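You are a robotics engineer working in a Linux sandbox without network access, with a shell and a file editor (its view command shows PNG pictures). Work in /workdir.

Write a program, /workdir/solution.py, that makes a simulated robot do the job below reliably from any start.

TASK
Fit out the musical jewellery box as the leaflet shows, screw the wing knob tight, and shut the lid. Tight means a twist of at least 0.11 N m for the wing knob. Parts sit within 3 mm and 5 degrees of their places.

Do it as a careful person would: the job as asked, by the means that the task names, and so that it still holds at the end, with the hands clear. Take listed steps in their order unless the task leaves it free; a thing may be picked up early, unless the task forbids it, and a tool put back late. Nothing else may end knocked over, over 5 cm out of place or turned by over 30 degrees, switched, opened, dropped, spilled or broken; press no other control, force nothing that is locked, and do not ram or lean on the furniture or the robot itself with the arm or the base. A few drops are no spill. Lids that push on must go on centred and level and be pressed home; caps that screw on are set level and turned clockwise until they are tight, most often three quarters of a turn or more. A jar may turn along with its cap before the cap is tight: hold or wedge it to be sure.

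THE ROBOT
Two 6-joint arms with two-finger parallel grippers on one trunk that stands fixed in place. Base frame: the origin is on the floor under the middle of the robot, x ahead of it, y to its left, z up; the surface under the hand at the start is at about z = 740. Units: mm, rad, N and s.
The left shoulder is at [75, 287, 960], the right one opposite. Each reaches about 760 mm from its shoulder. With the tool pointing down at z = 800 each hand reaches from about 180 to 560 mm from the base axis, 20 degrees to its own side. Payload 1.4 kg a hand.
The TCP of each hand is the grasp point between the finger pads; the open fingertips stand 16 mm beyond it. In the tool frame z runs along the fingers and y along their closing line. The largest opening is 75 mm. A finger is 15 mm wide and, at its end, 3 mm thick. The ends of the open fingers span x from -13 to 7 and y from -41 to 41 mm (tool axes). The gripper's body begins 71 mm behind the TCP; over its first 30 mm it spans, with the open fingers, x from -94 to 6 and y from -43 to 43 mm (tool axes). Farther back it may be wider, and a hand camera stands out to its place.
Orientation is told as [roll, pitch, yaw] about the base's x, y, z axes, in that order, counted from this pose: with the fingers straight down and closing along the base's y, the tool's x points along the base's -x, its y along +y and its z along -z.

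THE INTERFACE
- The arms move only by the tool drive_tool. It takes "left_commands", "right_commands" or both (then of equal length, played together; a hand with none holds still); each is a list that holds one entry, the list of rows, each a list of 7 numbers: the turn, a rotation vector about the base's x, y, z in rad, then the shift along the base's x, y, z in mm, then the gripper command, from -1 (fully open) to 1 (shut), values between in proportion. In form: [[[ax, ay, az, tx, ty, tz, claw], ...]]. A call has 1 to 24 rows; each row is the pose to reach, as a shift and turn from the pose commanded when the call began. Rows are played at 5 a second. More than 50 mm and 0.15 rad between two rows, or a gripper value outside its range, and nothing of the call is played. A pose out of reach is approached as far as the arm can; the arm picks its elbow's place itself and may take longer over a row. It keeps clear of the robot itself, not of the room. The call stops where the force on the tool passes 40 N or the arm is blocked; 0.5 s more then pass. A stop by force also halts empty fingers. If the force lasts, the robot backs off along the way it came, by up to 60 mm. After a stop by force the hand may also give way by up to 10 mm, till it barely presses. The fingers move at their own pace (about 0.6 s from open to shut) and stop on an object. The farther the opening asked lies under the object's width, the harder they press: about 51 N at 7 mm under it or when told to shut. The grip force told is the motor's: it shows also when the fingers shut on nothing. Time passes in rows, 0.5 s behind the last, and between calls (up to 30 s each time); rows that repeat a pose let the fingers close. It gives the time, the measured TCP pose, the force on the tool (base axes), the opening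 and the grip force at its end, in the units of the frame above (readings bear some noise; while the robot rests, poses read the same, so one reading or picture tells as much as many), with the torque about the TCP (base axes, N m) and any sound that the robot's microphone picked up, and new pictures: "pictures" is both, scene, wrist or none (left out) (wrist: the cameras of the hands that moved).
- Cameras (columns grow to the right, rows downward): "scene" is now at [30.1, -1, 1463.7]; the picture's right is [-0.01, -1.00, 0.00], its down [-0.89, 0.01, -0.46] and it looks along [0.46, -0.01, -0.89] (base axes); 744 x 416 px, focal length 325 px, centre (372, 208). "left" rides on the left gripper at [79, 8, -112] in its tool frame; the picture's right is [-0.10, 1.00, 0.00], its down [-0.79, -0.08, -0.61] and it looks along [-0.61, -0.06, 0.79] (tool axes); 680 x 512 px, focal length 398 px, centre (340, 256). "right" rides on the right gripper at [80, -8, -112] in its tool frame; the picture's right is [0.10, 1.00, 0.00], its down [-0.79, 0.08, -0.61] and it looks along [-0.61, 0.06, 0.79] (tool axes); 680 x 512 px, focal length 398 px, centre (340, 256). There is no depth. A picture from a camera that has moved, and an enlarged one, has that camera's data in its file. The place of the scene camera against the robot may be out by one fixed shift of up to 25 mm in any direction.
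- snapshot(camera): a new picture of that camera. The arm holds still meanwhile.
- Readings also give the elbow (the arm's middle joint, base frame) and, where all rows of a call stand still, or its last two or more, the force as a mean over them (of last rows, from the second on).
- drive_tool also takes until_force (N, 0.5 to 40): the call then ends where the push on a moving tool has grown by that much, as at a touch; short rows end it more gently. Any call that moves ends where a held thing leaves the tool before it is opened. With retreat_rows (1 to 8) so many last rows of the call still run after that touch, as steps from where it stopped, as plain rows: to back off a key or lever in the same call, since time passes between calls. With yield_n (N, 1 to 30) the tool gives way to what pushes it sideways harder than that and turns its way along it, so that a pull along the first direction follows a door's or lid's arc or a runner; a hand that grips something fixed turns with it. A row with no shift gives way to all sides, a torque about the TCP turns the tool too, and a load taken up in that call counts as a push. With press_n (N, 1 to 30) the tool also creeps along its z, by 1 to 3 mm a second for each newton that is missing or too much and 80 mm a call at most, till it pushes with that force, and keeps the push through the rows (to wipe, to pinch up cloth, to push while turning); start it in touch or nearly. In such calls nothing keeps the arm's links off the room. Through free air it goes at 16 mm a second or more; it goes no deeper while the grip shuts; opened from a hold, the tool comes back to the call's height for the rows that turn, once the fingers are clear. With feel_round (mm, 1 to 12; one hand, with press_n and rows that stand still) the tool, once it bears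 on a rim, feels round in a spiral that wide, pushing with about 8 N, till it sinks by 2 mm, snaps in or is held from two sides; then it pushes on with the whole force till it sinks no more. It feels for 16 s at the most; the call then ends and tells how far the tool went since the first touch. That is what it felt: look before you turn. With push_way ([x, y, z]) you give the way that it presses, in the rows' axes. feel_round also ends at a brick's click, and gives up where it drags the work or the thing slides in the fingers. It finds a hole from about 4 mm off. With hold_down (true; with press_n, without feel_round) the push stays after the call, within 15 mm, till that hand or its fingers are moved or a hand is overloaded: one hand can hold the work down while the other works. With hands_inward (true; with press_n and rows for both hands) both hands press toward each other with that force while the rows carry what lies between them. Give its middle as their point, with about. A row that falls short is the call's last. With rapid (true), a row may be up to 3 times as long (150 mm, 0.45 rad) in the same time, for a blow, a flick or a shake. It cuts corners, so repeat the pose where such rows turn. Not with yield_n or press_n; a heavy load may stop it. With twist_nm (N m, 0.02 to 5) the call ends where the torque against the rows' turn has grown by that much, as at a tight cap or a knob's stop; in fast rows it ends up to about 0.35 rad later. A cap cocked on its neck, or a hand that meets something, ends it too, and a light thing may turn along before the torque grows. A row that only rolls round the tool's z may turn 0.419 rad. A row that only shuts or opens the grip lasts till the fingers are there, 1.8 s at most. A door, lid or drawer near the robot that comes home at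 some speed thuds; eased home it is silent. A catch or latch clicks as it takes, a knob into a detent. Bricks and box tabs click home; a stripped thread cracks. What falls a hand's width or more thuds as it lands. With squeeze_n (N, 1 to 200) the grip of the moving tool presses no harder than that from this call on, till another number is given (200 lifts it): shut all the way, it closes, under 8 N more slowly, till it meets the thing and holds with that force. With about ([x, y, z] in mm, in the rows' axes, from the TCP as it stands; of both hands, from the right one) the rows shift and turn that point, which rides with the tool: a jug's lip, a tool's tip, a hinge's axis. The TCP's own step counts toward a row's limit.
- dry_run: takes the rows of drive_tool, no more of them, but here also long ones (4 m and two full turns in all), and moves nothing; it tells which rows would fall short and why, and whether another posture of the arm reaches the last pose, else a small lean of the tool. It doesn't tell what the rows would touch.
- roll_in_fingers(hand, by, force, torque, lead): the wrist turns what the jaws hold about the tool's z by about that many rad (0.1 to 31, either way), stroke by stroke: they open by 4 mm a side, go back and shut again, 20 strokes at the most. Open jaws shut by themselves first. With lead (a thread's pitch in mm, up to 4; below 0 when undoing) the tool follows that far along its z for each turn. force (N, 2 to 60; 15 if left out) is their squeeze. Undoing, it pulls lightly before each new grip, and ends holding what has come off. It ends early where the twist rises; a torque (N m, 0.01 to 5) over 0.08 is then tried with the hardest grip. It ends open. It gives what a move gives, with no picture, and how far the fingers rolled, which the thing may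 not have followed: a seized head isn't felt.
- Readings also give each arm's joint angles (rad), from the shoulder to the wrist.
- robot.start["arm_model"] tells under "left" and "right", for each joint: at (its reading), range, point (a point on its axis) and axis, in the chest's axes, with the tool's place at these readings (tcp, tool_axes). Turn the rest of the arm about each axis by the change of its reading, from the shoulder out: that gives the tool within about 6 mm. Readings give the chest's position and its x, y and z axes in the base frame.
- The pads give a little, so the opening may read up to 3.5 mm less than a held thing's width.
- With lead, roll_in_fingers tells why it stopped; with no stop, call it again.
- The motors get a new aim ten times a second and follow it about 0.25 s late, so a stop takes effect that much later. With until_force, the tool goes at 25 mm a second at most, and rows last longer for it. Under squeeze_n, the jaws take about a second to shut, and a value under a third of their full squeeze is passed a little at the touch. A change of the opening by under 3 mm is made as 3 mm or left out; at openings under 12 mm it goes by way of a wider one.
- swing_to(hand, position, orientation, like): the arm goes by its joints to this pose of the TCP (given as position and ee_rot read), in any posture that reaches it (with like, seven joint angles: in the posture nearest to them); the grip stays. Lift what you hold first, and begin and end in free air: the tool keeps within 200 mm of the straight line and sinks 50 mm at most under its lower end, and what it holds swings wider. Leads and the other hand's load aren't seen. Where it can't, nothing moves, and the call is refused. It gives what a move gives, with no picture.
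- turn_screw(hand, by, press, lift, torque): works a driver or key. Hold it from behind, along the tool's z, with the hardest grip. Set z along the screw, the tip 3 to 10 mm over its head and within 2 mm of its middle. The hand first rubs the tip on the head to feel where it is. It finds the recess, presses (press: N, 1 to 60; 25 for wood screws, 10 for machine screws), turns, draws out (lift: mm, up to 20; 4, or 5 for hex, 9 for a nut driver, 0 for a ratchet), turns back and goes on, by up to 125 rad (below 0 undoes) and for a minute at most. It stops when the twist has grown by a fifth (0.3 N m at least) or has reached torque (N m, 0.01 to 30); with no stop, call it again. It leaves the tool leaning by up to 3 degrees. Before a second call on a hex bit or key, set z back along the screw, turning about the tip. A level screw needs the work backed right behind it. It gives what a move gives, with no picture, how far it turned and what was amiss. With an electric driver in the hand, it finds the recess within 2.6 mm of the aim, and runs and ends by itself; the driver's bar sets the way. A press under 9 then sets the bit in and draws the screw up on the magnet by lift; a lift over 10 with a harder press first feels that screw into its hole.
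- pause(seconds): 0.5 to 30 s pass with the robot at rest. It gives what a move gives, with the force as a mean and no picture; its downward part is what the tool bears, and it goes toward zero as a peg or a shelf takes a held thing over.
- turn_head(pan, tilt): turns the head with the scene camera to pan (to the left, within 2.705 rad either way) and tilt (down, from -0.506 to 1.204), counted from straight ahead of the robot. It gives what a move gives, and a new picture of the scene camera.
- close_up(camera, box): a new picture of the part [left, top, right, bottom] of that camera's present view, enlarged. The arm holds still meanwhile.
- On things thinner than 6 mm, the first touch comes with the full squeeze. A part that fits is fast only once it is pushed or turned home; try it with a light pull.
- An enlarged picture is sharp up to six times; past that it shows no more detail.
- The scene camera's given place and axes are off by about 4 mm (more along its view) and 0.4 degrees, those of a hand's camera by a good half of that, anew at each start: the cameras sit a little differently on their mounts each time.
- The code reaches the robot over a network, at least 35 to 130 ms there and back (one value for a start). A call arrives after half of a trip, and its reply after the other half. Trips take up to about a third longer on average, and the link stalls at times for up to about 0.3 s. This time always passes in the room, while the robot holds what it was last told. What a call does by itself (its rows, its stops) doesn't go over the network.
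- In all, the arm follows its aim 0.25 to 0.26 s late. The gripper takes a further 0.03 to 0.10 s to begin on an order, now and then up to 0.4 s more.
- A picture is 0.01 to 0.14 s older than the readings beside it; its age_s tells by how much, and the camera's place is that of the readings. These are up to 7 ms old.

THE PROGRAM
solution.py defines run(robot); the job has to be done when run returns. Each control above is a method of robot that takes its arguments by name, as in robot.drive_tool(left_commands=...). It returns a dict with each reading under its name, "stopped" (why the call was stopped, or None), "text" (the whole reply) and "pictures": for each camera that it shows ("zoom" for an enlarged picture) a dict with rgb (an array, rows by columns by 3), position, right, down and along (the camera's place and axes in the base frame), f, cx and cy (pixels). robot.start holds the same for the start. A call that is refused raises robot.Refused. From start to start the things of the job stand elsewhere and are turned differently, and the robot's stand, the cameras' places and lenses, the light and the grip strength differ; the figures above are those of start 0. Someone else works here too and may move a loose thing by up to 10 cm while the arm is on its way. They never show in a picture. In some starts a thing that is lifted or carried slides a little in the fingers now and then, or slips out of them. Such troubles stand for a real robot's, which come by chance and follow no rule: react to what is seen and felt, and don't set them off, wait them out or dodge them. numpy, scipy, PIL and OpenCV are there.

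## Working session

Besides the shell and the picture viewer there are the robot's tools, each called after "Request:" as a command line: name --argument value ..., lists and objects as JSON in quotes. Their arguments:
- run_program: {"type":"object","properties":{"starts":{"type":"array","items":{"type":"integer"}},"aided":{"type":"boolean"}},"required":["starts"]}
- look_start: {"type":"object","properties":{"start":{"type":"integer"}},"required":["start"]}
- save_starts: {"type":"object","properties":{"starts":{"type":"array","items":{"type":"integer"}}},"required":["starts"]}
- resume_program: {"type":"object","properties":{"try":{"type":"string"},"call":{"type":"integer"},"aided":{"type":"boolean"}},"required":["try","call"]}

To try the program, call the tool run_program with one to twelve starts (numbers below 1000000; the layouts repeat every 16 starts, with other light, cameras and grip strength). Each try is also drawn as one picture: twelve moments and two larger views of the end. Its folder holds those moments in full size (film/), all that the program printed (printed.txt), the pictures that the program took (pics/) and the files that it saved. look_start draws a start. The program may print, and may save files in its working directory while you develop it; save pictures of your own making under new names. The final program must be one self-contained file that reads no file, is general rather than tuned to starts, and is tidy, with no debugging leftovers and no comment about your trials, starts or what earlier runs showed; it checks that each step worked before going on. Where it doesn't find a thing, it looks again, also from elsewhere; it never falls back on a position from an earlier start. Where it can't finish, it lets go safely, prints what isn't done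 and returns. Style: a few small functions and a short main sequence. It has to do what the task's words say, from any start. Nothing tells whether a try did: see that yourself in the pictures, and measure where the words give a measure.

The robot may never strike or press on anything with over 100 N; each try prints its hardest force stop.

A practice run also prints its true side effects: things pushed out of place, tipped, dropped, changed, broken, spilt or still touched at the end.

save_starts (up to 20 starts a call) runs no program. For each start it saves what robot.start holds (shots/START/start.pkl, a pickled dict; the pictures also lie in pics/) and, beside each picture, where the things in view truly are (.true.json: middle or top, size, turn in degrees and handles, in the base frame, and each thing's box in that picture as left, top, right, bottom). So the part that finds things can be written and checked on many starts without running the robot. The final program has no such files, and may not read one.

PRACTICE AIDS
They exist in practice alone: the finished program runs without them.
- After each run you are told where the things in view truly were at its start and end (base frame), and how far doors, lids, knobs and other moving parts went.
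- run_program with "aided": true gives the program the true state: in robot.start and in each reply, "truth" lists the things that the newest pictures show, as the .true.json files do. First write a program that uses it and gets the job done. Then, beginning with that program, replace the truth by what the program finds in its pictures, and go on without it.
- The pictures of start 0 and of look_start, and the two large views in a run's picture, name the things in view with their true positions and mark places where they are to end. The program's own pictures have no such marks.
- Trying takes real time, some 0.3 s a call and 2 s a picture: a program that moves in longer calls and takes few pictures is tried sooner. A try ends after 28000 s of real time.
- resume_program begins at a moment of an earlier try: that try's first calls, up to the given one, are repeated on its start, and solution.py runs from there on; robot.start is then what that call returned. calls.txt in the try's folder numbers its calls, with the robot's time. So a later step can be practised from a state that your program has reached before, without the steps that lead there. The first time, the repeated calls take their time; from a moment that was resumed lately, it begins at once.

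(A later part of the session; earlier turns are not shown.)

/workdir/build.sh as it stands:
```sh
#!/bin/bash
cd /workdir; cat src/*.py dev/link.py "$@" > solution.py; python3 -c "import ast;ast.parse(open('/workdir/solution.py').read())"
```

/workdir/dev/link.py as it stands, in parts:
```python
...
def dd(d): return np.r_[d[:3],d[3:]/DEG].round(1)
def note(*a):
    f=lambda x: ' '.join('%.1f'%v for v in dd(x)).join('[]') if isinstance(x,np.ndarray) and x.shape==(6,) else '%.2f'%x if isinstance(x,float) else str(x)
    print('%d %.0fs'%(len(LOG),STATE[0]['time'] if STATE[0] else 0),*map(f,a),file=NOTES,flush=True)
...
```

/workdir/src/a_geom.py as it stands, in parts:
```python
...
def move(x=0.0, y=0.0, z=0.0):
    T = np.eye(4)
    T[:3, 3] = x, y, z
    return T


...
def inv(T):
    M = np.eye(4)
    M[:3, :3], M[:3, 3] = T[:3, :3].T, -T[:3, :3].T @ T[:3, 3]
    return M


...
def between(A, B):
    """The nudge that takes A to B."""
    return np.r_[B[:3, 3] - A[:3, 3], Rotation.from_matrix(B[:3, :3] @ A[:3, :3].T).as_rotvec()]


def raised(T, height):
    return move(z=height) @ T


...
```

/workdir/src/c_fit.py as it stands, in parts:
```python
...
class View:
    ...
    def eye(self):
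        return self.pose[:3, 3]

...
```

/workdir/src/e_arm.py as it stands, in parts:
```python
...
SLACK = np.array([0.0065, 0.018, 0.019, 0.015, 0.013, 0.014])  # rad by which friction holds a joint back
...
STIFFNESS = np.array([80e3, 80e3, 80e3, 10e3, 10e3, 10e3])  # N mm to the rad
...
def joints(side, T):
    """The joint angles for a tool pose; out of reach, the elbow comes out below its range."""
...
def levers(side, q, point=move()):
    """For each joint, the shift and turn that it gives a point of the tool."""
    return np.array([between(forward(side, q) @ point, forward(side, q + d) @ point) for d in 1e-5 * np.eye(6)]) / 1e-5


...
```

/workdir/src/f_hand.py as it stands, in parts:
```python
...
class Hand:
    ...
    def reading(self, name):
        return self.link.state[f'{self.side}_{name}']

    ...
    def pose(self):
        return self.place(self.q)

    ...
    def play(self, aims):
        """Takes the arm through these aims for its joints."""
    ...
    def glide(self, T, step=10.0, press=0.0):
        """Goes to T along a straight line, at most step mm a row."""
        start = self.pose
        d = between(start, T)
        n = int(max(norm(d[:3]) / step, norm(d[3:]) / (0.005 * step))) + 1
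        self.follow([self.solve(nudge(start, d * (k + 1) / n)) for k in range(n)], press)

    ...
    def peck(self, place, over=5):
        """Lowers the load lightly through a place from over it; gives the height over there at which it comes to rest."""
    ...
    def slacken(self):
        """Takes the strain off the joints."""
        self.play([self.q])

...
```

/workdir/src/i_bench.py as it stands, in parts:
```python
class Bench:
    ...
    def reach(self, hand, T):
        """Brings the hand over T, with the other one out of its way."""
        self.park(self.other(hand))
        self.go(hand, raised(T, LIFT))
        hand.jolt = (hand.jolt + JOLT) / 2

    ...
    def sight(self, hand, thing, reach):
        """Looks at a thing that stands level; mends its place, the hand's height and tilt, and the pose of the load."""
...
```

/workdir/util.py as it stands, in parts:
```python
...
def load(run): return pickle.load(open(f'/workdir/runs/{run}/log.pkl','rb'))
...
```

View /tmp/a.png

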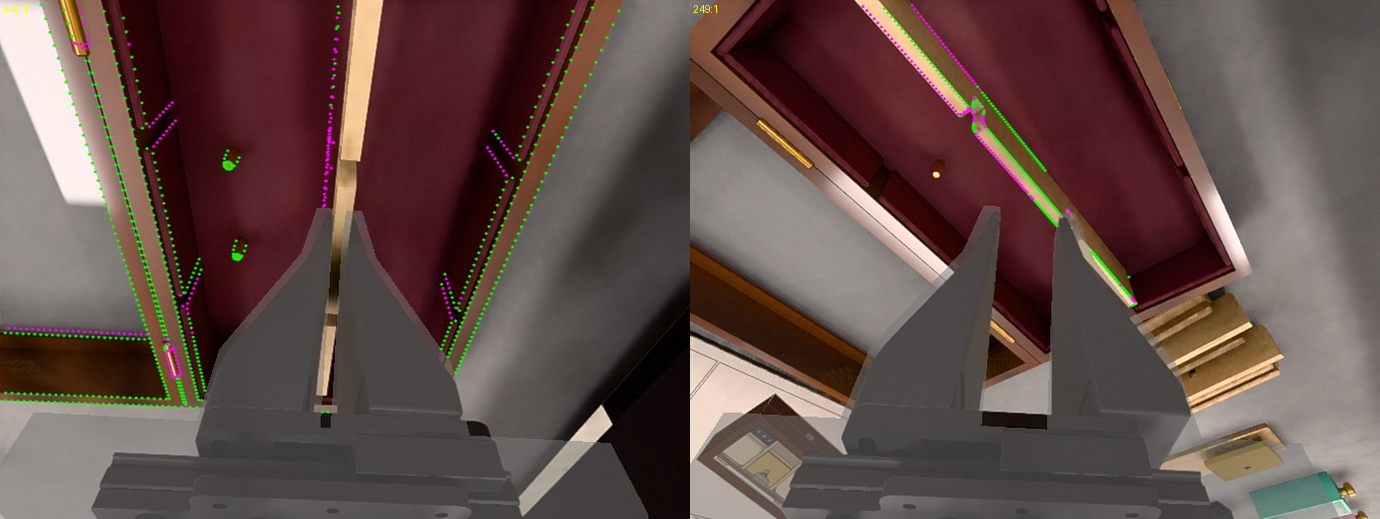

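```bash
cd /workdir && cat dev/dp.py; for r in 045 046 047; do python3 dev/dp.py $r | cut -c1-200; done | head -70
```

```text
import sys,glob,re
for f in sorted(sum([glob.glob(f'/workdir/runs/{a}*/notes.txt') for a in sys.argv[1:]],[])):
    step=None; line=''
    for l in open(f):
        w=l.split()
        if len(w)>2 and w[2]=='STEP':
            if line: print(line)
            step=' '.join(w[5:]); line=f.split('/')[-2][:3]+'_'+f.split('/')[-2][9:]+' '+step[:1]+' ' if 'divider' in step else ''
        elif line and len(w)>2:
            n=re.findall(r'-?\d+\.\d+',l)
            if w[2]=='peck': line+=' pk(%s,%s|%s,%s,%s f%s)'%(n[0],n[1],n[6],n[7],n[8],n[12][:-1])
            elif w[2]=='down': line+=' dn%s'%n[-4]
            elif w[2]=='proud': line+=' pr%s'%n[0][:-1]
            elif w[2]=='TROUBLE': line+=' T!'
            elif w[2]=='TRUTH' and 'divider' in l: line+=' z'+re.findall(r'\[(.*?)\]',l)[0].split()[-1]
    if line: print(line)
045_52 l  pk(3.9,-1.7|0.8,-0.3,0.1 f2.9) pk(2.2,-0.8|-1.3,0.8,-4.9 f0.5) dn0.8 pr-0.4 z19.
045_52 s  pk(3.4,-2.4|-0.7,0.9,-2.0 f4.5) pk(1.7,-1.3|-0.2,0.5,-2.0 f3.0) pk(2.0,-1.3|1.0,-0.6,-3.9 f2.3) dn1.4 pr0.6 z19.
045_52 s  pk(2.5,-3.5|-1.5,-2.7,0.1 f4.6) pk(2.0,-0.7|-1.1,0.6,-2.3 f3.4) pk(1.8,-1.6|0.8,-0.5,-5.8 f0.8) dn1.3 pr0.3 z19.
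045_54 l  pk(3.4,-3.6|-0.1,-2.3,1.3 f3.8) pk(1.3,1.4|-0.7,2.2,1.9 f4.0) pk(1.4,-0.8|-0.3,0.1,0.1 f3.2) pk(1.4,-1.4|0.2,0.2,1.6 f2.7) pk(1.5,-1.7|1.2,-0.4,-0.2 f3.7) pk(1.2,-2.5|0.8,-1.5,1.2 f3.0) pk(1
045_54 s  pk(3.3,1.5|-1.3,-0.7,-8.7 f0.9) dn1.1 pr0.8 z19.
045_54 s  pk(3.5,-1.9|-0.7,-0.5,-2.5 f2.6) pk(1.7,-0.9|-0.4,0.6,-5.7 f1.0) dn4.2 dn-0.6 pr0.1 z19.
045_59 l  pk(2.7,-0.9|-0.4,0.7,-5.8 f0.7) dn0.4 pr-0.3 z19.
045_59 s  pk(1.3,-1.8|0.3,-0.2,0.5 f3.8) pk(1.0,-0.8|-0.2,0.6,0.0 f3.2) pk(1.8,-2.2|-0.4,-0.4,-0.2 f1.9) pk(1.4,-1.2|0.2,0.1,-0.6 f3.2) pk(1.9,-2.7|-0.2,-0.2,-0.8 f1.9) pk(1.0,0.1|-0.1,1.0,0.1 f2.9) p
045_59 s  pk(2.0,-1.3|-0.0,-0.6,-1.4 f3.2) pk(2.1,-1.8|0.3,-0.6,-0.3 f2.1) pk(1.9,-1.4|-0.1,-0.0,-2.2 f2.4) pk(1.6,-1.6|-0.8,-0.1,-2.6 f1.8) pk(3.0,-0.7|-0.9,1.8,-3.7 f1.7) dn2.2 pr1.1 z19.
045_63 l  pk(3.1,0.9|-0.0,-0.0,-6.7 f1.7) dn1.9 pr-0.0 z19.
045_63 s  pk(3.3,1.8|-0.8,0.3,-7.1 f1.4) dn0.2 pr0.7 z19.
045_63 s  pk(2.5,-1.4|-0.4,0.6,0.7 f3.0) pk(0.8,-1.4|-0.7,-0.2,0.3 f2.7) pk(2.0,-2.2|-1.1,0.6,-3.6 f2.3) dn0.3 pr0.4 z19.
046_64 l  pk(3.1,-2.4|-0.5,1.4,-8.3 f1.0) dn2.1 pr-0.5 z19.
046_64 s  pk(4.4,2.8|1.0,0.7,1.1 f5.4) pk(2.4,1.6|-0.5,0.6,-1.4 f5.0) pk(3.3,1.3|1.5,-0.4,-8.7 f1.0) dn1.2 pr0.2 z19.
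046_64 s  pk(3.1,-2.9|-0.5,-1.2,1.9 f4.2) pk(2.3,-1.2|0.2,1.6,-5.9 f1.3) dn2.3 pr0.7 z19.
046_65 l  pk(6.2,2.6|-1.0,-1.1,-9.7 f1.5) dn0.1 pr-0.5 z19.
046_65 s  pk(5.8,1.9|-1.5,0.1,-9.8 f1.6) dn-0.1 pr0.2 z19.
046_65 s  pk(5.4,2.9|-0.8,-0.3,-3.7 f5.0) dn10.7 dn10.4 pr1.0 z33.
046_67 l  pk(5.5,0.7|-1.7,-0.0,-11.7 f0.8) dn-1.0 pr-0.2 z19.
046_67 s  pk(6.8,1.6|-1.2,0.3,-6.1 f6.0) dn3.7 dn3.5 pr1.5 z26.
046_67 s  pk(3.8,2.0|-0.3,-0.4,-10.6 f2.7) dn-0.1 pr0.8 z19.
046_69 l  pk(5.1,3.5|-1.3,-0.5,-7.3 f3.7) dn11.6 dn11.3 pr9.6 z32. pr-0.1 z32.
046_69 s  pk(5.0,1.1|2.3,0.4,5.2 f10.5) pk(4.9,1.3|2.6,0.8,5.3 f10.1) pk(3.8,1.3|3.2,1.8,5.3 f10.9) pk(3.3,1.1|1.9,1.5,3.6 f8.8) pk(3.3,1.5|1.6,1.0,3.0 f9.6) pk(4.7,1.4|1.6,0.2,4.6 f10.6) pk(3.0,0.9|2
046_69 s  pk(5.1,2.9|-0.1,-0.2,-2.9 f6.3) pk(3.3,2.2|-1.2,-0.7,-3.3 f6.9) pk(4.3,2.6|0.4,0.2,-3.2 f6.6) pk(3.7,1.9|-2.9,-2.1,-10.1 f1.4) dn9.8 dn9.5 pr0.0 z19.
046_72 l  pk(1.0,-2.6|-0.2,-0.7,0.7 f4.8) pk(1.1,-2.5|-1.8,3.2,-9.4 f0.4) dn1.0 pr0.1 z19.
046_72 s  pk(2.5,-4.8|-1.0,1.3,-8.7 f1.2) dn1.4 pr0.7 z19.
046_72 s  pk(3.2,-5.0|-1.1,1.6,-9.4 f0.0) dn-0.5 pr0.4 z19.
046_77 l  pk(5.6,4.3|-2.6,-1.1,-10.5 f1.0) dn0.0 pr-0.4 z19.
046_77 s  pk(5.7,2.9|-0.3,-0.0,-3.5 f8.6) pk(5.8,2.4|-1.1,-0.5,-3.5 f8.8) dn8.8 dn8.6 pr2.1 z33.
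046_77 s  pk(5.0,2.9|-0.7,-0.7,-4.7 f5.2) dn8.3 dn7.8 pr1.3 z33.
047_80 l  T! T! T! T! T! T!
047_81 l  pk(4.7,2.0|-1.2,-0.8,-10.4 f1.3) dn0.1 pr0.7 z19.
047_81 s  pk(5.4,1.9|-0.1,0.2,0.2 f7.0) pk(3.6,1.4|-0.8,0.6,-1.3 f6.7) pk(4.1,1.2|-1.4,-0.3,-8.5 f1.3) dn2.0 pr-0.2 z19.
047_81 s  pk(5.4,2.5|-1.1,-1.0,-9.7 f1.4) dn0.5 pr-0.2 z19.
047_85 l  pk(4.1,2.7|-2.4,-0.2,-11.1 f1.5) dn0.4 pr1.2 z19.
047_85 s  T! T! T! T! T! T!
047_88 l  pk(1.5,-3.0|-0.5,0.2,-2.6 f4.1) pk(1.7,-2.5|0.6,0.9,-2.7 f4.4) pk(1.7,-2.5|0.8,-1.0,-3.5 f3.4) pk(2.0,-3.9|-0.6,-0.1,-3.6 f3.8) pk(1.6,-2.1|-0.1,-0.2,-3.8 f3.6) pk(1.5,-2.3|-2.4,2.0,-8.7 f1.
047_88 s  pk(2.1,-4.2|-1.8,0.9,-7.6 f1.3) dn0.2 pr0.1 z19.
047_88 s  pk(3.6,-5.1|-0.9,1.5,-9.2 f1.4) dn0.4 pr0.1 z19.
047_93 l  pk(5.4,4.8|-3.4,-5.2,-7.0 f4.9) pk(4.3,3.7|-2.3,-2.0,-6.6 f5.4) pk(5.2,4.4|-4.6,-3.8,-6.7 f4.9) pk(5.3,4.5|-4.7,-4.2,-6.9 f4.3) pk(4.3,3.8|-4.2,-4.4,-7.1 f4.4) pk(3.8,3.3|-4.0,-3.9,-7.2 f5.5
047_93 s  pk(6.9,3.6|-1.6,-0.1,-4.7 f6.7) pk(6.0,3.2|-2.0,-0.2,-4.4 f6.6) pk(6.4,2.8|-1.4,0.2,-2.0 f11.4) pk(5.3,2.0|-1.8,-1.5,-4.6 f7.6) pk(6.3,3.5|-0.6,0.6,-4.5 f7.6) pk(5.9,2.7|-2.1,-1.1,-2.9 f9.5)
047_93 s  pk(5.6,4.1|-1.8,-0.9,-9.9 f2.1) dn12.0 dn11.5 T! T! T! T! T! T!
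```

```bash
cd /workdir && ls . dev old* 2>/dev/null | tr '\n' ' '; echo; grep -l "feel_round\|press_n\|yield_n" runs/*/calls.txt | tr '\n' ' '; grep -h "feel_round" runs/*/calls.txt | head -5 | cut -c1-300
```

```text
.: build.sh d0 dev mont.py notes.txt old pics runs shots solution.py src start0 util.py  dev: _blob.py _lid.py _six.py _soft.py an2.py base0.py base1.py blob.py c_box.py c_box2.py c_err.py c_grip.py c_parts.py ckb.py dp.py e1.py e10.py e11.py e12.py e13.py e14.py e15.py e16.py e17.py e18.py e2.py e3.py e4.py e5.py e6.py e7.py e8.py e9.py ed.py env.py f.py fake.py fg.py fh.py jl.py kin0.py kin1.py l.py layouts.pkl layouts.py link.py mk.py p.py rf.py surveyed.pkl surveyed0.pkl surveyed1.pkl surveyed10.pkl surveyed11.pkl surveyed12.pkl surveyed13.pkl surveyed14.pkl surveyed15.pkl surveyed2.pkl surveyed3.pkl surveyed4.pkl surveyed5.pkl surveyed6.pkl surveyed7.pkl surveyed8.pkl surveyed9.pkl sv.py th.py tools.py tr.py tt.py undef.py x1.py  old: k_lid.py src_1535 src_291716 src_291830 src_291945 src_292020 
```

```bash
cd /workdir && sed -n 50,53p runs/047_start93/calls.txt | cut -c1-200; grep -l "feel_round" dev/*.py old/*/*.py runs/*/*.py 2>/dev/null | tr '\n' ' '; echo; grep -l "press_n" dev/*.py old/*/*.py  2>/dev/null | tr '\n' ' '; ls runs/047_start93 | grep -v "^fit" | tr '\n' ' '; grep -n "feel_round" -B3 -A3 dev/e*.py | head -60 | cut -c1-220
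```

```text
50 84.8 s drive_tool
51 85.7 s drive_tool
52 86.7 s drive_tool
53 88.4 s drive_tool
dev/e15.py runs/031_start9/solution.py 
dev/e15.py calls.txt ck.pkl film film.png log.pkl notes.txt pics printed.txt solution.py dev/e15.py-1-def feel(hand,n=9,width=5):
dev/e15.py-2-    t0=hand.link.state['time']
dev/e15.py:3:    r=hand.link.call('drive_tool',**{f'{hand.side}_commands':[[[0]*6+[hand.claw]]*2]},press_n=n,feel_round=width,push_way=[0,0,-1])
dev/e15.py-4-    note('feel %.0fs'%(r['time']-t0),{k:v for k,v in r.items() if k not in('text','pictures','truth') and not k.startswith(('left_','right_','chest','head','time'))},hand.reading('contact_force'))
dev/e15.py-5-    return r
dev/e15.py-6-def bring_in(bench, hold):
```

```bash
cd /workdir && cat dev/e15.py | cut -c1-200; grep -h -A3 -B2 " feel " runs/03[0-2]*/notes.txt | cut -c1-330 | head -50
```

```text
def feel(hand,n=9,width=5):
    t0=hand.link.state['time']
    r=hand.link.call('drive_tool',**{f'{hand.side}_commands':[[[0]*6+[hand.claw]]*2]},press_n=n,feel_round=width,push_way=[0,0,-1])
    note('feel %.0fs'%(r['time']-t0),{k:v for k,v in r.items() if k not in('text','pictures','truth') and not k.startswith(('left_','right_','chest','head','time'))},hand.reading('contact_force'))
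    return r
def bring_in(bench, hold):
    hand, thing, kind = hold.hand, hold.hand.load, hold.hand.load.kind
    seat = inv(bench.box.pose) @ hold.place
    def tool(height): return raised(bench.box.pose @ seat @ inv(hand.held), height)
    bench.reach(hand, tool(0))
    offs=[(2.5,0),(0,-2.5),(-2,2),(0,0)] if not(kind is SHORT and seat[0,3]<0) and kind is not WORKS else [(2,2)]
    for k,(x,y) in enumerate(offs):
        for height, reach in ((kind.entry + 24, 15), (kind.entry + 9, 4))[k>0:]:
            hand.glide(tool(height)); hand.resync()
            bench.sight(hand, bench.box, reach)
        hand.glide(move(x,y)@tool(kind.entry + 3), 3)
        note('over',(x,y),between(tool(kind.entry), hand.pose))
        aim=hand.aim
        r=feel(hand)
        if k==0 and kind is SHORT: note(r['text'])
        note('after',between(tool(0), hand.pose))
        hand.aim,hand.in_step=hand.read,False
        hand.link.drive({hand:[hand.aim]*2})
        note('rest',between(tool(0), hand.pose),hand.reading('contact_force'))
    if kind.twist:
        hand.follow(list(takewhile(lambda q: leeway(q) > 0.02, (hand.solve(hand.pose@hand.held@turn('z',-a)@inv(hand.held)) for a in np.radians(range(0, 181, 6))))), 3)
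        seat = flat(*seat[:2, 3], heading(inv(bench.box.pose) @ hand.pose @ hand.held), seat[2, 3])
    thing.holder, thing.slot, thing.pose = bench.box, seat, bench.box.pose @ seat
    let_go(hand, hold.gap); hand.resync()
_run=run
def run(robot): _run(robot,last=7)
23 165s over (2.5, 0) [2.8 -0.2 4.2 -0.1 -0.0 0.0]
23 172s STOPPED stopped in row 2 (right hand): it sank and bears again, or is held from two sides; the commanded pose is now the measured one
24 172s feel 7s {'stopped': 'stopped in row 2 (right hand): it sank and bears again, or is held from two sides; the commanded pose is now the measured one', "right joints allow a turn about the tool's z of": [1.745, -2.443], 'the right tool went since the first touch': [2.5, 0.1, -18.0], 'stopped in row 2 (right hand)': 'it sank
24 172s time: 171.9
left_position: [169.7, 496.1, 973.2]
left_ee_rot: [-0.03, -0.417, 0.955]
--
28 175s sight box 0.66 [0.9 -1.8 0.3 -0.1 0.0 -0.2]
29 179s over (0, -2.5) [-1.8 -2.7 3.2 0.0 -0.1 0.1]
30 197s feel 18s {'stopped': None, "right joints allow a turn about the tool's z of": [1.92, -2.269], 'the right tool went since the first touch': [0.5, 0.7, -0.7]} [0.2, 0.9, 8.5]
30 197s after [-2.0 -3.2 25.7 1.5 1.7 2.1]
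31 198s rest [-1.9 -3.3 25.6 1.6 1.7 2.3] [0.4, 1.0, 10.2]
34 200s held 0.77 [-0.2 0.0 -0.2 0.1 -0.2 -0.1]
34 200s sight box 0.67 [-0.5 1.1 -0.3 -0.1 -0.0 0.3]
35 203s over (-2, 2) [-2.4 -1.1 1.9 -0.5 0.5 -0.0]
36 221s feel 18s {'stopped': None, "right joints allow a turn about the tool's z of": [1.92, -2.443], 'the right tool went since the first touch': [0.8, -0.6, -0.4]} [1.7, 3.1, 12.6]
36 221s after [-0.5 -4.8 26.1 1.6 0.9 -0.6]
37 222s rest [-0.5 -4.9 26.1 1.6 0.9 -0.6] [1.5, 2.4, 12.6]
40 224s held 0.78 [0.1 -0.0 -0.2 -0.0 0.1 0.0]
--
41 227s over (0, 0) [0.7 -0.3 3.4 0.1 -0.0 -0.2]
41 234s STOPPED stopped in row 2 (right hand): it sank and bears again, or is held from two sides; the commanded pose is now the measured one
42 234s feel 7s {'stopped': 'stopped in row 2 (right hand): it sank and bears again, or is held from two sides; the commanded pose is now the measured one', "right joints allow a turn about the tool's z of": [1.745, -2.443], 'the right tool went since the first touch': [-1.8, -1.0, -17.5], 'stopped in row 2 (right hand)': 'it sa
42 234s after [6.7 1.4 8.6 1.0 -9.0 0.4]
43 235s rest [6.7 1.5 8.7 1.0 -9.0 0.4] [0.0, -0.6, 1.4]
49 240s sight box 0.65 [1.0 -0.3 0.8 0.0 -0.0 -0.3]
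--
69 272s sight box 0.61 [-1.0 1.7 -0.2 -0.1 -0.0 0.2]
70 275s over (2, 2) [2.6 0.5 2.3 -0.1 0.2 -0.3]
71 293s feel 18s {'stopped': None, "right joints allow a turn about the tool's z of": [1.571, -2.618], 'the right tool went since the first touch': [0.9, -0.8, -1.6]} [0.3, 2.4, 7.4]
71 293s time: 293.2
left_position: [169.5, 496.2, 973.3]
left_ee_rot: [-0.03, -0.417, 0.957]
--
142 406s sight box 0.62 [-0.3 1.3 -0.0 0.1 -0.0 0.1]
143 410s over (2, 2) [2.4 -0.5 2.2 0.1 -0.2 -0.2]
144 429s feel 19s {'stopped': None, "right joints allow a turn about the tool's z of": [1.745, -2.443], 'the right tool went since the first touch': [-0.6, -0.3, 0.6]} [2.9, 2.1, 10.2]
144 429s after [5.7 -1.6 10.8 1.5 -1.9 -0.3]
145 430s rest [5.6 -1.6 10.8 1.5 -1.9 -0.3] [3.5, 1.4, 10.8]
151 436s sight box 0.61 [0.9 -2.2 0.7 0.1 -0.0 -0.1]
```

```bash
cd /workdir && cat > dev/e19.py <<'E'
def rub(hand, place, across):
    q0=hand.q; lever=levers(hand.side,q0,hand.held)
    force=2.0
    for k in range(8):
        q=hand.q; x,y,_=hand.reading('torque'); away=np.clip(np.array([y,-x,0])*6,-1,1)
        down=np.eye(6)[1]*(SLACK[1]-4*lever[1,2]/STIFFNESS[1])
        base=np.r_[q0[0],q[1],q0[2:]]+down
        side=lever[:,:3]@(force*((-1)**k*across+0.6*away))/STIFFNESS
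        prev=joints(hand.side,hand.aim)
        hand.play([prev+(base+side-prev)*s for s in (0.3,0.55,0.75,0.9,1,1)])
        off=between(place,hand.pose@hand.held)
        note('  rub %.1f'%force,dd(off),'ac %.1f'%(off[:3]@across),np.array(hand.reading('contact_force')),np.array(hand.reading('torque')))
        if off[2]<-9: return True
        if (-1)**k*off[:3]@across<3: force=min(force+0.8,6)
    return False
def bring_in(bench, hold):
    hand, thing, kind = hold.hand, hold.hand.load, hold.hand.load.kind
    seat = inv(bench.box.pose) @ hold.place
    def tool(height): return raised(bench.box.pose @ seat @ inv(hand.held), height)
    bench.reach(hand, tool(0)); hand.glide(tool(50)); bench.sight(hand, bench.box, 15)
    for x,y in [(0,2),(0,-2.5),(3,1),(-3,-1),(0,0)]:
        hand.glide(tool(kind.entry + 11), 5)
        bench.sight(hand, bench.box, 4)
        rim=raised(bench.box.pose @ seat, kind.entry)
        note('OFF',x,y)
        h=hand.peck(rim@move(x,y),7)
        note('   ',np.array(hand.reading('torque')))
        rub(hand,rim,rim[:3,1])
        bench.sight(hand, bench.box, 4)
        note('  seen',between(raised(bench.box.pose @ seat, kind.entry),hand.pose@hand.held))
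        hand.slacken()
        hand.glide(raised(hand.pose,14),4)
    raise SystemExit
_run=run
def run(robot):
    try: _run(robot,last=1)
    except SystemExit: pass
E
./build.sh dev/e19.py
```

```text
(no output)
```

Request:
run_program --starts '[93,54]' --aided true

```text
start 93: the program ran to its end; ended at 202 s after 139 calls; force stops 0; side effects: music long is still touched; picture: runs/048_start93/film.png
truly, at the start (base frame, mm): jewellery box middle [300.0, -145.0, 757.0], turned -90.0 degrees; long divider middle [292.0, 111.0, 761.0], turned 10.0 degrees; short divider middle [300.0, 66.0, 761.0], turned 10.0 degrees; short divider middle [308.0, 22.0, 761.0], turned 10.0 degrees; music movement middle [216.0, -541.0, 757.0], turned 65.0 degrees; movement cover middle [316.0, 247.0, 756.0], turned 5.0 degrees; ring roll middle [452.0, -344.0, 757.0], turned -64.0 degrees; ring roll middle [336.0, -351.0, 757.0], turned -5.0 degrees; ring roll middle [347.0, -454.0, 757.0], turned 105.0 degrees; watch pillow middle [201.0, -346.0, 757.0], turned 70.0 degrees; watch pillow middle [441.0, -466.0, 757.0], turned -73.0 degrees; earring pad middle [566.0, -394.0, 755.0], turned 4.0 degrees; wing knob middle [470.0, 222.0, 746.0], turned -11.0 degrees; divider rack middle [300.0, 66.0, 748.0], turned -80.0 degrees; jewellery box glass lid middle [435.0, -144.0, 753.0], turned to 180.0 degrees (shut 0.0, open 180.0); parts rest middle [341.0, 249.0, 747.0], turned 5.0 degrees
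truly, at the end (base frame, mm): jewellery box middle [300.0, -145.0, 757.0], turned -90.0 degrees; long divider middle [296.0, -142.0, 784.0], turned 90.0 degrees; short divider middle [300.0, 66.0, 761.0], turned 10.0 degrees; short divider middle [308.0, 21.0, 761.0], turned 10.0 degrees; music movement middle [216.0, -541.0, 757.0], turned 65.0 degrees; movement cover middle [316.0, 247.0, 756.0], turned 5.0 degrees; ring roll middle [452.0, -344.0, 757.0], turned -64.0 degrees; ring roll middle [336.0, -351.0, 757.0], turned -5.0 degrees; ring roll middle [347.0, -454.0, 757.0], turned 105.0 degrees; watch pillow middle [201.0, -346.0, 757.0], turned 70.0 degrees; watch pillow middle [441.0, -466.0, 757.0], turned -73.0 degrees; earring pad middle [566.0, -394.0, 755.0], turned 4.0 degrees; wing knob middle [470.0, 222.0, 746.0], turned -11.0 degrees; jewellery box glass lid middle [435.0, -144.0, 753.0], turned to 180.0 degrees (shut 0.0, open 180.0); divider rack middle [300.0, 66.0, 748.0], turned -80.0 degrees; card drawer middle [288.0, 516.0, 755.0], turned -94.0 degrees
truly, parts that move: jewellery box glass lid turns from 0 (shut) to 180 (open) degrees: 180 at the start, 180 to 180 on the way, 180 at the end

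start 54: the program ran to its end; ended at 228 s after 157 calls; force stops 0; side effects: music long is still touched; picture: runs/048_start54/film.png
truly, at the start (base frame, mm): jewellery box middle [507.0, -33.0, 757.0], turned -174.0 degrees; long divider middle [353.0, 208.0, 761.0], turned -13.0 degrees; short divider middle [342.0, 164.0, 761.0], turned -13.0 degrees; short divider middle [332.0, 120.0, 761.0], turned -13.0 degrees; music movement middle [305.0, -313.0, 757.0], turned 11.0 degrees; movement cover middle [510.0, 317.0, 756.0], turned 24.0 degrees; ring roll middle [285.0, -143.0, 757.0], turned -17.0 degrees; ring roll middle [386.0, -300.0, 757.0], turned 93.0 degrees; ring roll middle [331.0, -140.0, 757.0], turned -2.0 degrees; watch pillow middle [492.0, -400.0, 757.0], turned 156.0 degrees; watch pillow middle [588.0, -303.0, 757.0], turned 175.0 degrees; earring pad middle [392.0, -381.0, 755.0], turned 10.0 degrees; wing knob middle [427.0, 368.0, 746.0], turned -83.0 degrees; divider rack middle [342.0, 164.0, 748.0], turned -103.0 degrees; jewellery box glass lid middle [520.0, -167.0, 753.0], turned to 180.0 degrees (shut 0.0, open 180.0)
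truly, at the end (base frame, mm): jewellery box middle [505.0, -33.0, 757.0], turned -174.0 degrees; long divider middle [506.0, -27.0, 784.0], turned 7.0 degrees; short divider middle [342.0, 164.0, 761.0], turned -13.0 degrees; short divider middle [332.0, 120.0, 761.0], turned -13.0 degrees; music movement middle [305.0, -313.0, 757.0], turned 11.0 degrees; ring roll middle [285.0, -143.0, 757.0], turned -17.0 degrees; ring roll middle [386.0, -300.0, 757.0], turned 93.0 degrees; ring roll middle [331.0, -140.0, 757.0], turned -2.0 degrees; watch pillow middle [492.0, -400.0, 757.0], turned 156.0 degrees; watch pillow middle [588.0, -303.0, 757.0], turned 175.0 degrees; earring pad middle [392.0, -381.0, 755.0], turned 10.0 degrees; wing knob middle [427.0, 368.0, 746.0], turned -83.0 degrees; jewellery box glass lid middle [520.0, -167.0, 753.0], turned to 180.0 degrees (shut 0.0, open 180.0); divider rack middle [342.0, 164.0, 748.0], turned -103.0 degrees; leaflet middle [764.0, 50.0, 873.0], turned -87.0 degrees; parts rest middle [533.0, 327.0, 747.0], turned 24.0 degrees
truly, parts that move: jewellery box glass lid turns from 0 (shut) to 180 (open) degrees: 180 at the start, 180 to 180 on the way, 180 at the end
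```

```bash
cd /workdir; for s in 93 54; do grep -A100 " OFF" runs/048_start$s/notes.txt | grep -v "sight\|held" | cut -d' ' -f3- | cut -c1-130; done
```

```text
OFF 0 2
peck [3.8 3.1 7.4 0.9 -0.9 0.0] [0.1 -0.2 -4.0 -0.2 0.4 -0.1] 7.20
    [ 0.48  0.   -0.04]
  rub 2.0 [-4.3 -1.0 -4.2 -28.6 51.6 -22.9] ac 4.3 [1.2 0.3 4.8] [ 0.33 -0.04 -0.02]
  rub 2.0 [-0.1 -1.3 -4.4 -17.2 17.2 -5.7] ac 0.2 [-4.  -1.8  5.2] [0.41 0.08 0.06]
  rub 2.8 [-3.4 -2.2 -4.7 -34.4 57.3 -0.0] ac 3.4 [0.8 0.3 5.4] [ 0.43 -0.05 -0.02]
  rub 2.8 [-0.3 -1.5 -4.5 -22.9 22.9 -17.2] ac 0.3 [-1.7 -0.2  4.5] [0.37 0.08 0.05]
  rub 3.6 [-3.7 -1.7 -4.7 -34.4 57.3 -0.0] ac 3.7 [2.7 0.8 5.3] [ 0.46 -0.06 -0.05]
  rub 3.6 [0.1 -1.8 -4.8 -22.9 17.2 -5.7] ac -0.1 [-3.1  0.   4.6] [0.42 0.1  0.03]
  rub 4.4 [-3.9 -2.1 -4.9 -40.1 63.0 -17.2] ac 4.0 [0.2 0.7 6.2] [ 0.51 -0.11 -0.02]
  rub 4.4 [-0.3 -1.9 -4.8 -28.6 22.9 -17.2] ac 0.3 [-1.5  2.1  5.7] [0.54 0.11 0.05]
  seen [-1.7 -0.1 -2.9 2.1 1.0 0.1]
OFF 0 -2.50
peck [5.7 4.7 11.3 1.6 -1.8 -0.0] [-0.9 -1.4 -4.7 -0.4 0.7 -0.1] 4.90
    [ 0.47 -0.01 -0.04]
  rub 2.0 [-0.2 -1.7 -5.0 -34.4 63.0 -5.7] ac 0.2 [ 0.  -0.6  4.6] [ 0.36 -0.08 -0.06]
  rub 2.8 [4.0 -2.2 -5.0 -28.6 17.2 11.5] ac -4.0 [-2.7 -0.9  3.7] [0.4  0.08 0.04]
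  rub 2.8 [0.7 -2.0 -4.9 -40.1 51.6 11.5] ac -0.7 [ 0.1 -0.1  4.6] [ 0.37 -0.06  0.06]
  rub 3.6 [3.8 -2.2 -5.0 -28.6 22.9 -0.0] ac -3.8 [-3.7 -0.2  4.2] [0.4  0.07 0.02]
  rub 3.6 [-0.1 -2.0 -5.1 -34.4 63.0 11.5] ac 0.2 [1.1 0.5 4.9] [ 0.4  -0.11  0.04]
  rub 4.4 [3.8 -2.5 -5.1 -40.1 17.2 5.7] ac -3.8 [-3.3  0.1  3.5] [0.35 0.06 0.07]
  rub 4.4 [-0.2 -2.4 -5.4 -45.8 63.0 11.5] ac 0.2 [1.7 0.6 4.5] [ 0.41 -0.14  0.02]
  rub 5.2 [2.9 -2.7 -5.0 -40.1 28.6 -5.7] ac -2.9 [-3.3  1.1  3.6] [0.39 0.11 0.04]
  seen [2.0 -0.4 -3.9 1.6 0.6 0.3]
OFF 3 1
peck [3.7 2.9 7.6 0.9 -1.0 0.0] [-2.1 -2.0 -5.5 -0.9 0.8 0.1] 6.50
    [ 0.59  0.   -0.03]
  rub 2.0 [-5.0 0.9 -5.6 -51.6 63.0 -17.2] ac 5.0 [ 0.  -0.1  5.1] [ 0.46 -0.08 -0.07]
  rub 2.0 [-1.3 0.2 -5.4 -51.6 34.4 5.7] ac 1.3 [-2.4 -1.2  5. ] [0.43 0.02 0.02]
  rub 2.8 [-6.0 0.2 -5.6 -57.3 74.5 -40.1] ac 6.0 [ 0.2 -0.5  4.5] [ 0.4  -0.11 -0.16]
  rub 2.8 [-0.9 -0.2 -5.6 -57.3 40.1 11.5] ac 0.9 [-2.6 -0.1  4.9] [0.35 0.06 0.02]
  rub 3.6 [-6.1 -0.2 -5.7 -74.5 80.2 -34.4] ac 6.1 [ 0.9 -0.1  5.2] [ 0.49 -0.07 -0.11]
  rub 3.6 [0.1 -0.3 -5.7 -68.8 28.6 28.6] ac -0.1 [-2.1  0.6  6.2] [0.51 0.11 0.11]
  rub 4.4 [-5.6 -1.1 -6.8 -85.9 80.2 -28.6] ac 5.6 [1.6 1.6 6.1] [ 0.55 -0.11 -0.13]
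  rub 4.4 [-0.6 -1.5 -7.1 -80.2 40.1 22.9] ac 0.6 [-3.1  0.2  5.5] [0.47 0.04 0.11]
  seen [-1.9 -1.2 -7.6 -2.0 0.4 0.9]
OFF -3 -1
peck [4.0 4.0 8.0 0.8 -1.1 0.1] [-2.7 -2.3 -7.9 -1.1 1.3 0.5] 3.20
    [-0.23 -0.01  0.02]
  rub 2.0 [-3.2 -4.1 -8.3 -68.8 91.7 45.8] ac 3.2 [1.4 0.2 3.8] [-0.28 -0.08  0.06]
  rub 2.0 [-0.4 -4.6 -8.8 -74.5 68.8 34.4] ac 0.4 [-3.  -1.5  4.8] [-0.35  0.03 -0.13]
  rub 2.8 [-3.6 -4.2 -8.9 -80.2 103.1 45.8] ac 3.6 [ 0.3 -0.8  4.6] [-0.36 -0.1   0.1 ]
  rub 2.8 [-0.5 -4.3 -8.9 -74.5 68.8 34.4] ac 0.5 [-1.4 -0.5  4.7] [-0.3   0.08 -0.09]
  rub 3.6 [-3.7 -3.7 -9.1 -80.2 97.4 51.6] ac 3.7 [ 1.2 -1.3  4.7] [-0.35 -0.09  0.13]
  seen [-0.5 -4.8 -7.9 -1.6 1.2 0.7]
OFF 0 0
peck [4.6 4.1 8.7 1.2 -1.6 0.1] [-4.7 -3.7 -8.5 -1.3 1.1 0.2] 4.40
    [-0.26  0.03 -0.03]
  rub 2.0 [-6.2 -3.1 -8.7 -68.8 85.9 11.5] ac 6.2 [-0.4 -1.1  3.5] [-0.27 -0.11  0.08]
  rub 2.0 [-4.3 -2.7 -9.1 -68.8 51.6 17.2] ac 4.3 [-2.4 -1.2  4.2] [-0.31  0.03 -0.09]
  seen [-4.5 -1.6 -8.1 -0.9 0.9 0.4]
OFF 0 2
peck [2.5 -2.2 8.9 0.2 0.2 -0.0] [-0.6 -0.9 -5.2 1.1 0.9 -0.1] 1.80
    [-0.01  0.06  0.  ]
  rub 2.0 [0.2 3.8 -12.7 85.9 63.0 17.2] ac 3.8 [-3.1  1.3  1.8] [-0.07  0.02 -0.04]
  seen [-1.1 0.6 -12.4 1.3 1.0 -0.0]
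OFF 0 -2.50
peck [1.9 -1.3 6.0 -0.5 -0.6 0.1] [-0.0 1.2 -0.1 0.1 -0.1 0.2] 2.80
    [ 0.06 -0.2   0.01]
  rub 2.0 [0.7 0.9 -0.9 34.4 -17.2 11.5] ac 0.8 [-1.4  1.3  3.8] [-0.03 -0.31 -0.07]
  rub 2.8 [-1.0 -9.4 -1.4 -51.6 -22.9 -11.5] ac -9.2 [-1.1  1.7  3.7] [ 0.08 -0.2   0.11]
  rub 2.8 [1.0 -2.1 -2.3 28.6 -22.9 -11.5] ac -2.2 [-0.5  0.3  3.3] [-0.09 -0.35 -0.11]
  rub 3.6 [-1.5 -8.2 -3.2 -17.2 -22.9 -11.5] ac -8.0 [-0.1  1.8  4.7] [ 0.13 -0.34  0.15]
  rub 3.6 [0.5 -1.7 -4.2 45.8 -22.9 -22.9] ac -1.7 [ 1.4 -2.   4.6] [-0.02 -0.45 -0.13]
  rub 4.4 [-2.3 -13.5 -4.8 -80.2 -17.2 -0.0] ac -13.2 [-3.3  4.4  3.4] [ 0.16 -0.33  0.2 ]
  rub 4.4 [-1.0 -6.2 -5.8 -0.0 -17.2 -17.2] ac -6.0 [-1.4  0.4  3.3] [-0.08 -0.35 -0.05]
  rub 5.2 [-2.2 -12.8 -5.4 -57.3 -22.9 -22.9] ac -12.5 [0.1 3.2 4. ] [ 0.15 -0.36  0.16]
  seen [2.2 -8.3 -2.9 -0.4 -3.0 0.1]
OFF 3 1
peck [3.0 -2.5 12.1 -1.5 -1.8 -0.0] [-2.9 1.7 -2.6 -0.4 -0.6 -0.2] 2.80
    [ 0.03 -0.1   0.01]
  rub 2.0 [0.6 5.1 -3.4 5.7 -34.4 -11.5] ac 5.0 [-0.3 -0.9  4.6] [-0.02 -0.3  -0.06]
  rub 2.0 [-1.1 -0.7 -4.4 -34.4 -28.6 -17.2] ac -0.5 [-6.   6.1  3.4] [ 0.07 -0.39  0.12]
  rub 2.8 [0.2 5.4 -6.3 40.1 -40.1 -22.9] ac 5.3 [-2.3  1.7  5.2] [-0.02 -0.39 -0.17]
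  rub 2.8 [-1.8 -1.9 -6.2 -28.6 -45.8 5.7] ac -1.7 [-3.4  4.9  4.1] [ 0.12 -0.32  0.16]
  rub 3.6 [-0.5 5.0 -7.3 40.1 -34.4 -22.9] ac 5.1 [-1.9  0.5  4.5] [-0.02 -0.47 -0.08]
  rub 3.6 [-2.0 -2.8 -6.8 -45.8 -40.1 11.5] ac -2.6 [-1.4  3.   4.6] [ 0.18 -0.4   0.19]
  rub 4.4 [-1.6 2.8 -8.1 17.2 -22.9 -34.4] ac 3.0 [-1.6  1.1  5. ] [-0.04 -0.5  -0.1 ]
  rub 5.2 [-3.7 -13.4 -9.6 -149.0 -22.9 -45.8] ac -12.9 [-3.4  4.6  3.7] [ 0.11 -0.19  0.09]
  seen [0.7 -8.6 -9.0 -2.1 -2.8 -1.2]
OFF -3 -1
peck [2.0 -1.5 5.6 -0.3 -0.3 0.1] [-0.6 0.8 -4.1 0.4 0.4 0.0] 2.50
    [ 0.01 -0.04 -0.02]
  rub 2.0 [-2.8 2.2 -5.9 68.8 0.0 0.0] ac 2.5 [-1.7  0.1  4.2] [ 0.   -0.29 -0.03]
  rub 2.8 [-5.5 -3.4 -5.5 22.9 17.2 -0.0] ac -2.8 [-1.4  2.4  3.8] [ 0.08 -0.26  0.01]
  rub 3.6 [-4.0 3.0 -6.4 85.9 17.2 -5.7] ac 3.5 [ 1.5 -2.9  4.1] [ 0.01 -0.38  0.04]
  rub 3.6 [-5.8 -4.2 -5.7 28.6 17.2 -5.7] ac -3.5 [0.9 3.  5.5] [ 0.13 -0.31 -0.01]
  rub 3.6 [-4.5 2.3 -6.7 85.9 22.9 -11.5] ac 2.8 [-1.4  0.1  4. ] [-0.02 -0.45 -0.06]
  rub 4.4 [-6.1 -4.4 -6.0 28.6 17.2 -11.5] ac -3.7 [-1.2  5.3  5.6] [ 0.15 -0.36 -0.02]
  rub 4.4 [-5.3 1.9 -6.8 85.9 28.6 -17.2] ac 2.5 [ 1.3 -2.7  5.5] [-0.04 -0.59 -0.09]
  rub 5.2 [-6.4 -4.7 -6.4 28.6 17.2 -11.5] ac -4.0 [-2.5  6.3  5.1] [ 0.11 -0.39 -0.07]
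  seen [-2.0 0.6 -5.9 0.8 -0.6 0.4]
OFF 0 0
peck [0.4 1.7 4.2 -1.1 -1.3 0.1] [-2.1 3.2 -3.6 -0.6 -0.7 0.0] 2.40
    [0.03 0.07 0.02]
  rub 2.0 [-1.1 7.0 -8.0 17.2 -45.8 11.5] ac 7.0 [ 0.5 -3.4  3.9] [ 0.01 -0.36 -0.11]
  rub 2.0 [-3.7 1.9 -8.3 -17.2 -40.1 -0.0] ac 2.3 [-3.3  3.2  3.9] [ 0.15 -0.3   0.12]
  rub 2.8 [-2.4 5.3 -8.7 11.5 -40.1 11.5] ac 5.5 [-1.8  1.4  4.9] [-0.01 -0.43 -0.03]
  rub 2.8 [-3.8 0.1 -8.2 -28.6 -40.1 11.5] ac 0.5 [-1.2  1.5  4.6] [ 0.16 -0.36  0.18]
  rub 3.6 [-3.1 5.0 -9.1 22.9 -34.4 -11.5] ac 5.3 [ 0.7 -1.7  4.5] [ 0.01 -0.49 -0.02]
  seen [-1.1 4.8 -6.5 -0.0 -1.1 0.1]
```

```bash
cd /workdir && cat dev/env.py | head -20; cat src/c_fit.py | sed -n 95,188p; python3 - <<'E'
import pickle
L=pickle.load(open('/workdir/runs/048_start93/log.pkl','rb'))
for e in L[44:52]:
    if e['name']=='snapshot':
        t=e['r']['truth']; t=t['things'] if isinstance(t,dict) else t
        print([x for x in t if 'long' in x['name']]); break
E
```

```text
import glob
for f in sorted(glob.glob('/workdir/src/*.py'))+['/workdir/dev/tools.py']: exec(compile(open(f).read(),f,'exec'))
    fine = np.clip(0.5 * (a - c) / (a - 2 * b + c - 1e-9), -0.5, 0.5)
    return offsets[best] + fine, (peak * strength[:, 1:-1])[rows, best]


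def refine(views, shape, T, spread, reaches=(10, 6, 4, 3, 2), prior=None):
    """Draws a posed shape onto the edges in the views.

    spread is the prior's doubt in mm and rad and, where a seventh is given, the pixels by which blur may swell the outline.
    Gives the pose, the share of its outline that is borne out, and the pose's information matrix."""
    prior = T if prior is None else prior
    belief = np.diag(1 / np.r_[spread, 1e-4][:7] ** 2)
    support, information = 0.0, belief
    for reach in reaches:
        rows, offsets, sure = [], [], []
        for view in views:
            _, points, uv, normal = outline(view, shape, T)
            if len(uv):
                offset, weight = match_edges(view, uv, normal, reach)
                local = apply(inv(view.pose), points)
                slope = np.c_[normal, -(normal * local[:, :2]).sum(1) / local[:, 2]] * view.f / local[:, 2:]
                slope = slope @ view.pose[:3, :3].T
                rows.append(np.c_[slope, np.cross(points - T[:3, 3], slope), np.ones(len(uv))])
                offsets.append(offset)
                sure.append(weight * rarity(normal)[1])
        if sum(map(len, rows)) < 10:
            return T, 0.0, belief[:6, :6]
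        rows, offsets, sure = np.vstack(rows), np.concatenate(offsets), np.concatenate(sure)
        d, back = np.zeros(7), np.r_[between(T, prior), 0]
        for scale in reach * np.array([0.7, 0.45, 0.3, 0.22]):
            weight = sure / (1 + ((offsets - rows @ d) / scale) ** 2) ** 2 / max(1.0, 2 * scale) ** 2
            information = belief + rows.T @ (rows * weight[:, None])
            d = np.linalg.solve(information, rows.T @ (weight * offsets) + belief @ back)
        support = float(np.mean(sure * np.exp(-0.5 * (offsets - rows @ d) ** 2)))
        T = nudge(T, d[:6])
    return T, support, information[:6, :6]


def slide_onto(view, shape, T, reach, turns=(0.0,), grain=1.2, keep=3):
    """The best few poses among those that are T slid across the view and turned about the vertical."""
    poses = [nudge(T, np.array([0, 0, 0, 0, 0, angle])) for angle in turns]
    drawn = [(M, *outline(view, shape, M)[1:]) for M in poses]
    drawn = [item for item in drawn if len(item[1]) > 10]
    if not drawn:
        return []
    scale = view.f / np.mean([apply(inv(view.pose), points)[:, 2].mean() for _, points, _, _ in drawn])
    cell = max(1.0, grain * scale)
    n = int(np.ceil(reach * scale / cell))
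    spanned = np.vstack([uv for _, _, uv, _ in drawn])
    corner = spanned.min(0) - (n + 2) * cell
    grid = corner + cell * np.moveaxis(np.indices((np.ptp(spanned, axis=0) / cell).astype(int) + 2 * n + 6), 0, -1)
    grid = grid.transpose(1, 0, 2).astype(np.float32)
    tone = cv2.remap(cv2.GaussianBlur(view.tone, (0, 0), 0.45 * cell), grid, None, cv2.INTER_LINEAR)
    seen = ndimage.minimum_filter(cv2.remap(view.mask.astype(np.uint8), grid, None, cv2.INTER_NEAREST), 5) > 0
    gy, gx = np.gradient(tone, axis=(0, 1))
    slopes = np.array([contrast(gx * np.cos(a) + gy * np.sin(a)) for a in np.arange(8) * np.pi / 8])
    maps = np.maximum(slopes - np.roll(slopes, 4, 0) - 0.006, 0)
    maps = np.where(seen, maps / (maps + 0.04), 0.2).astype(np.float32)
    windows = np.lib.stride_tricks.sliding_window_view(maps, (2 * n + 1, 2 * n + 1), (1, 2))
    found = []
    for M, _, uv, normal in drawn:
        thin = 1 + len(uv) // 300
        col, row = (np.round((uv[::thin] - corner) / cell).astype(int) - n).T
        sector, weight = rarity(normal[::thin])
        score = np.average(windows[sector, row, col], axis=0, weights=weight)
        for r, c in np.argwhere((score == ndimage.maximum_filter(score, 5)) & (score > 0.75 * score.max())):
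            found.append((score[r, c], move(*view.pose[:3, :2] @ (c - n, r - n) * cell / scale) @ M))
    return [M for _, M in sorted(found, key=lambda item: -item[0])[:keep]]


def locate(view, shape, T, spread, reach, variants=((0,) * 6,)):
    """The best fit of a shape within reach mm of T, or of T nudged by one of the variants, and its support."""
    def best(guesses):
        rough = sorted((refine([view], shape, M, spread, (9, 6, 4), T) for M in guesses), key=lambda fit: -fit[1])
        return max((refine([view], shape, M, spread, (4, 3, 2, 2), T) for M, _, _ in rough[:3]), key=lambda fit: fit[1])

    grain = max(0.8, shape.radius / 60)
    starts = [nudge(T, np.array(d)) for d in variants]
    fit = best([T] + [M for start in starts for M in slide_onto(view, shape, start, reach, grain=grain, keep=2)])
    for _ in range(3):
        rival = best(neighbours(view, shape, fit[0], fit[2])) if fit[1] else fit
        if rival[1] < fit[1] + 0.01:
            break
        fit = rival
    return fit[:2]


def neighbours(view, shape, T, information):
    """Poses that put the outline some pixels away, since a fit may have caught on an edge next to the right one."""
    _, points, uv, normal = outline(view, shape, T)
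    units = np.array([1, 1, 1, *[1 / shape.radius] * 3])
    for way in np.linalg.eigh(information * units * units[:, None])[1].T * units:
        moved = view.project(apply(nudge(T, way) @ inv(T), points)) - uv
        size = min(1 / (np.sqrt(np.mean((moved * normal).sum(1) ** 2)) + 1e-6), 0.012 * shape.radius + 0.2)
        yield from (nudge(T, pixels * size * way) for pixels in (-12, -5, 5, 12))
```

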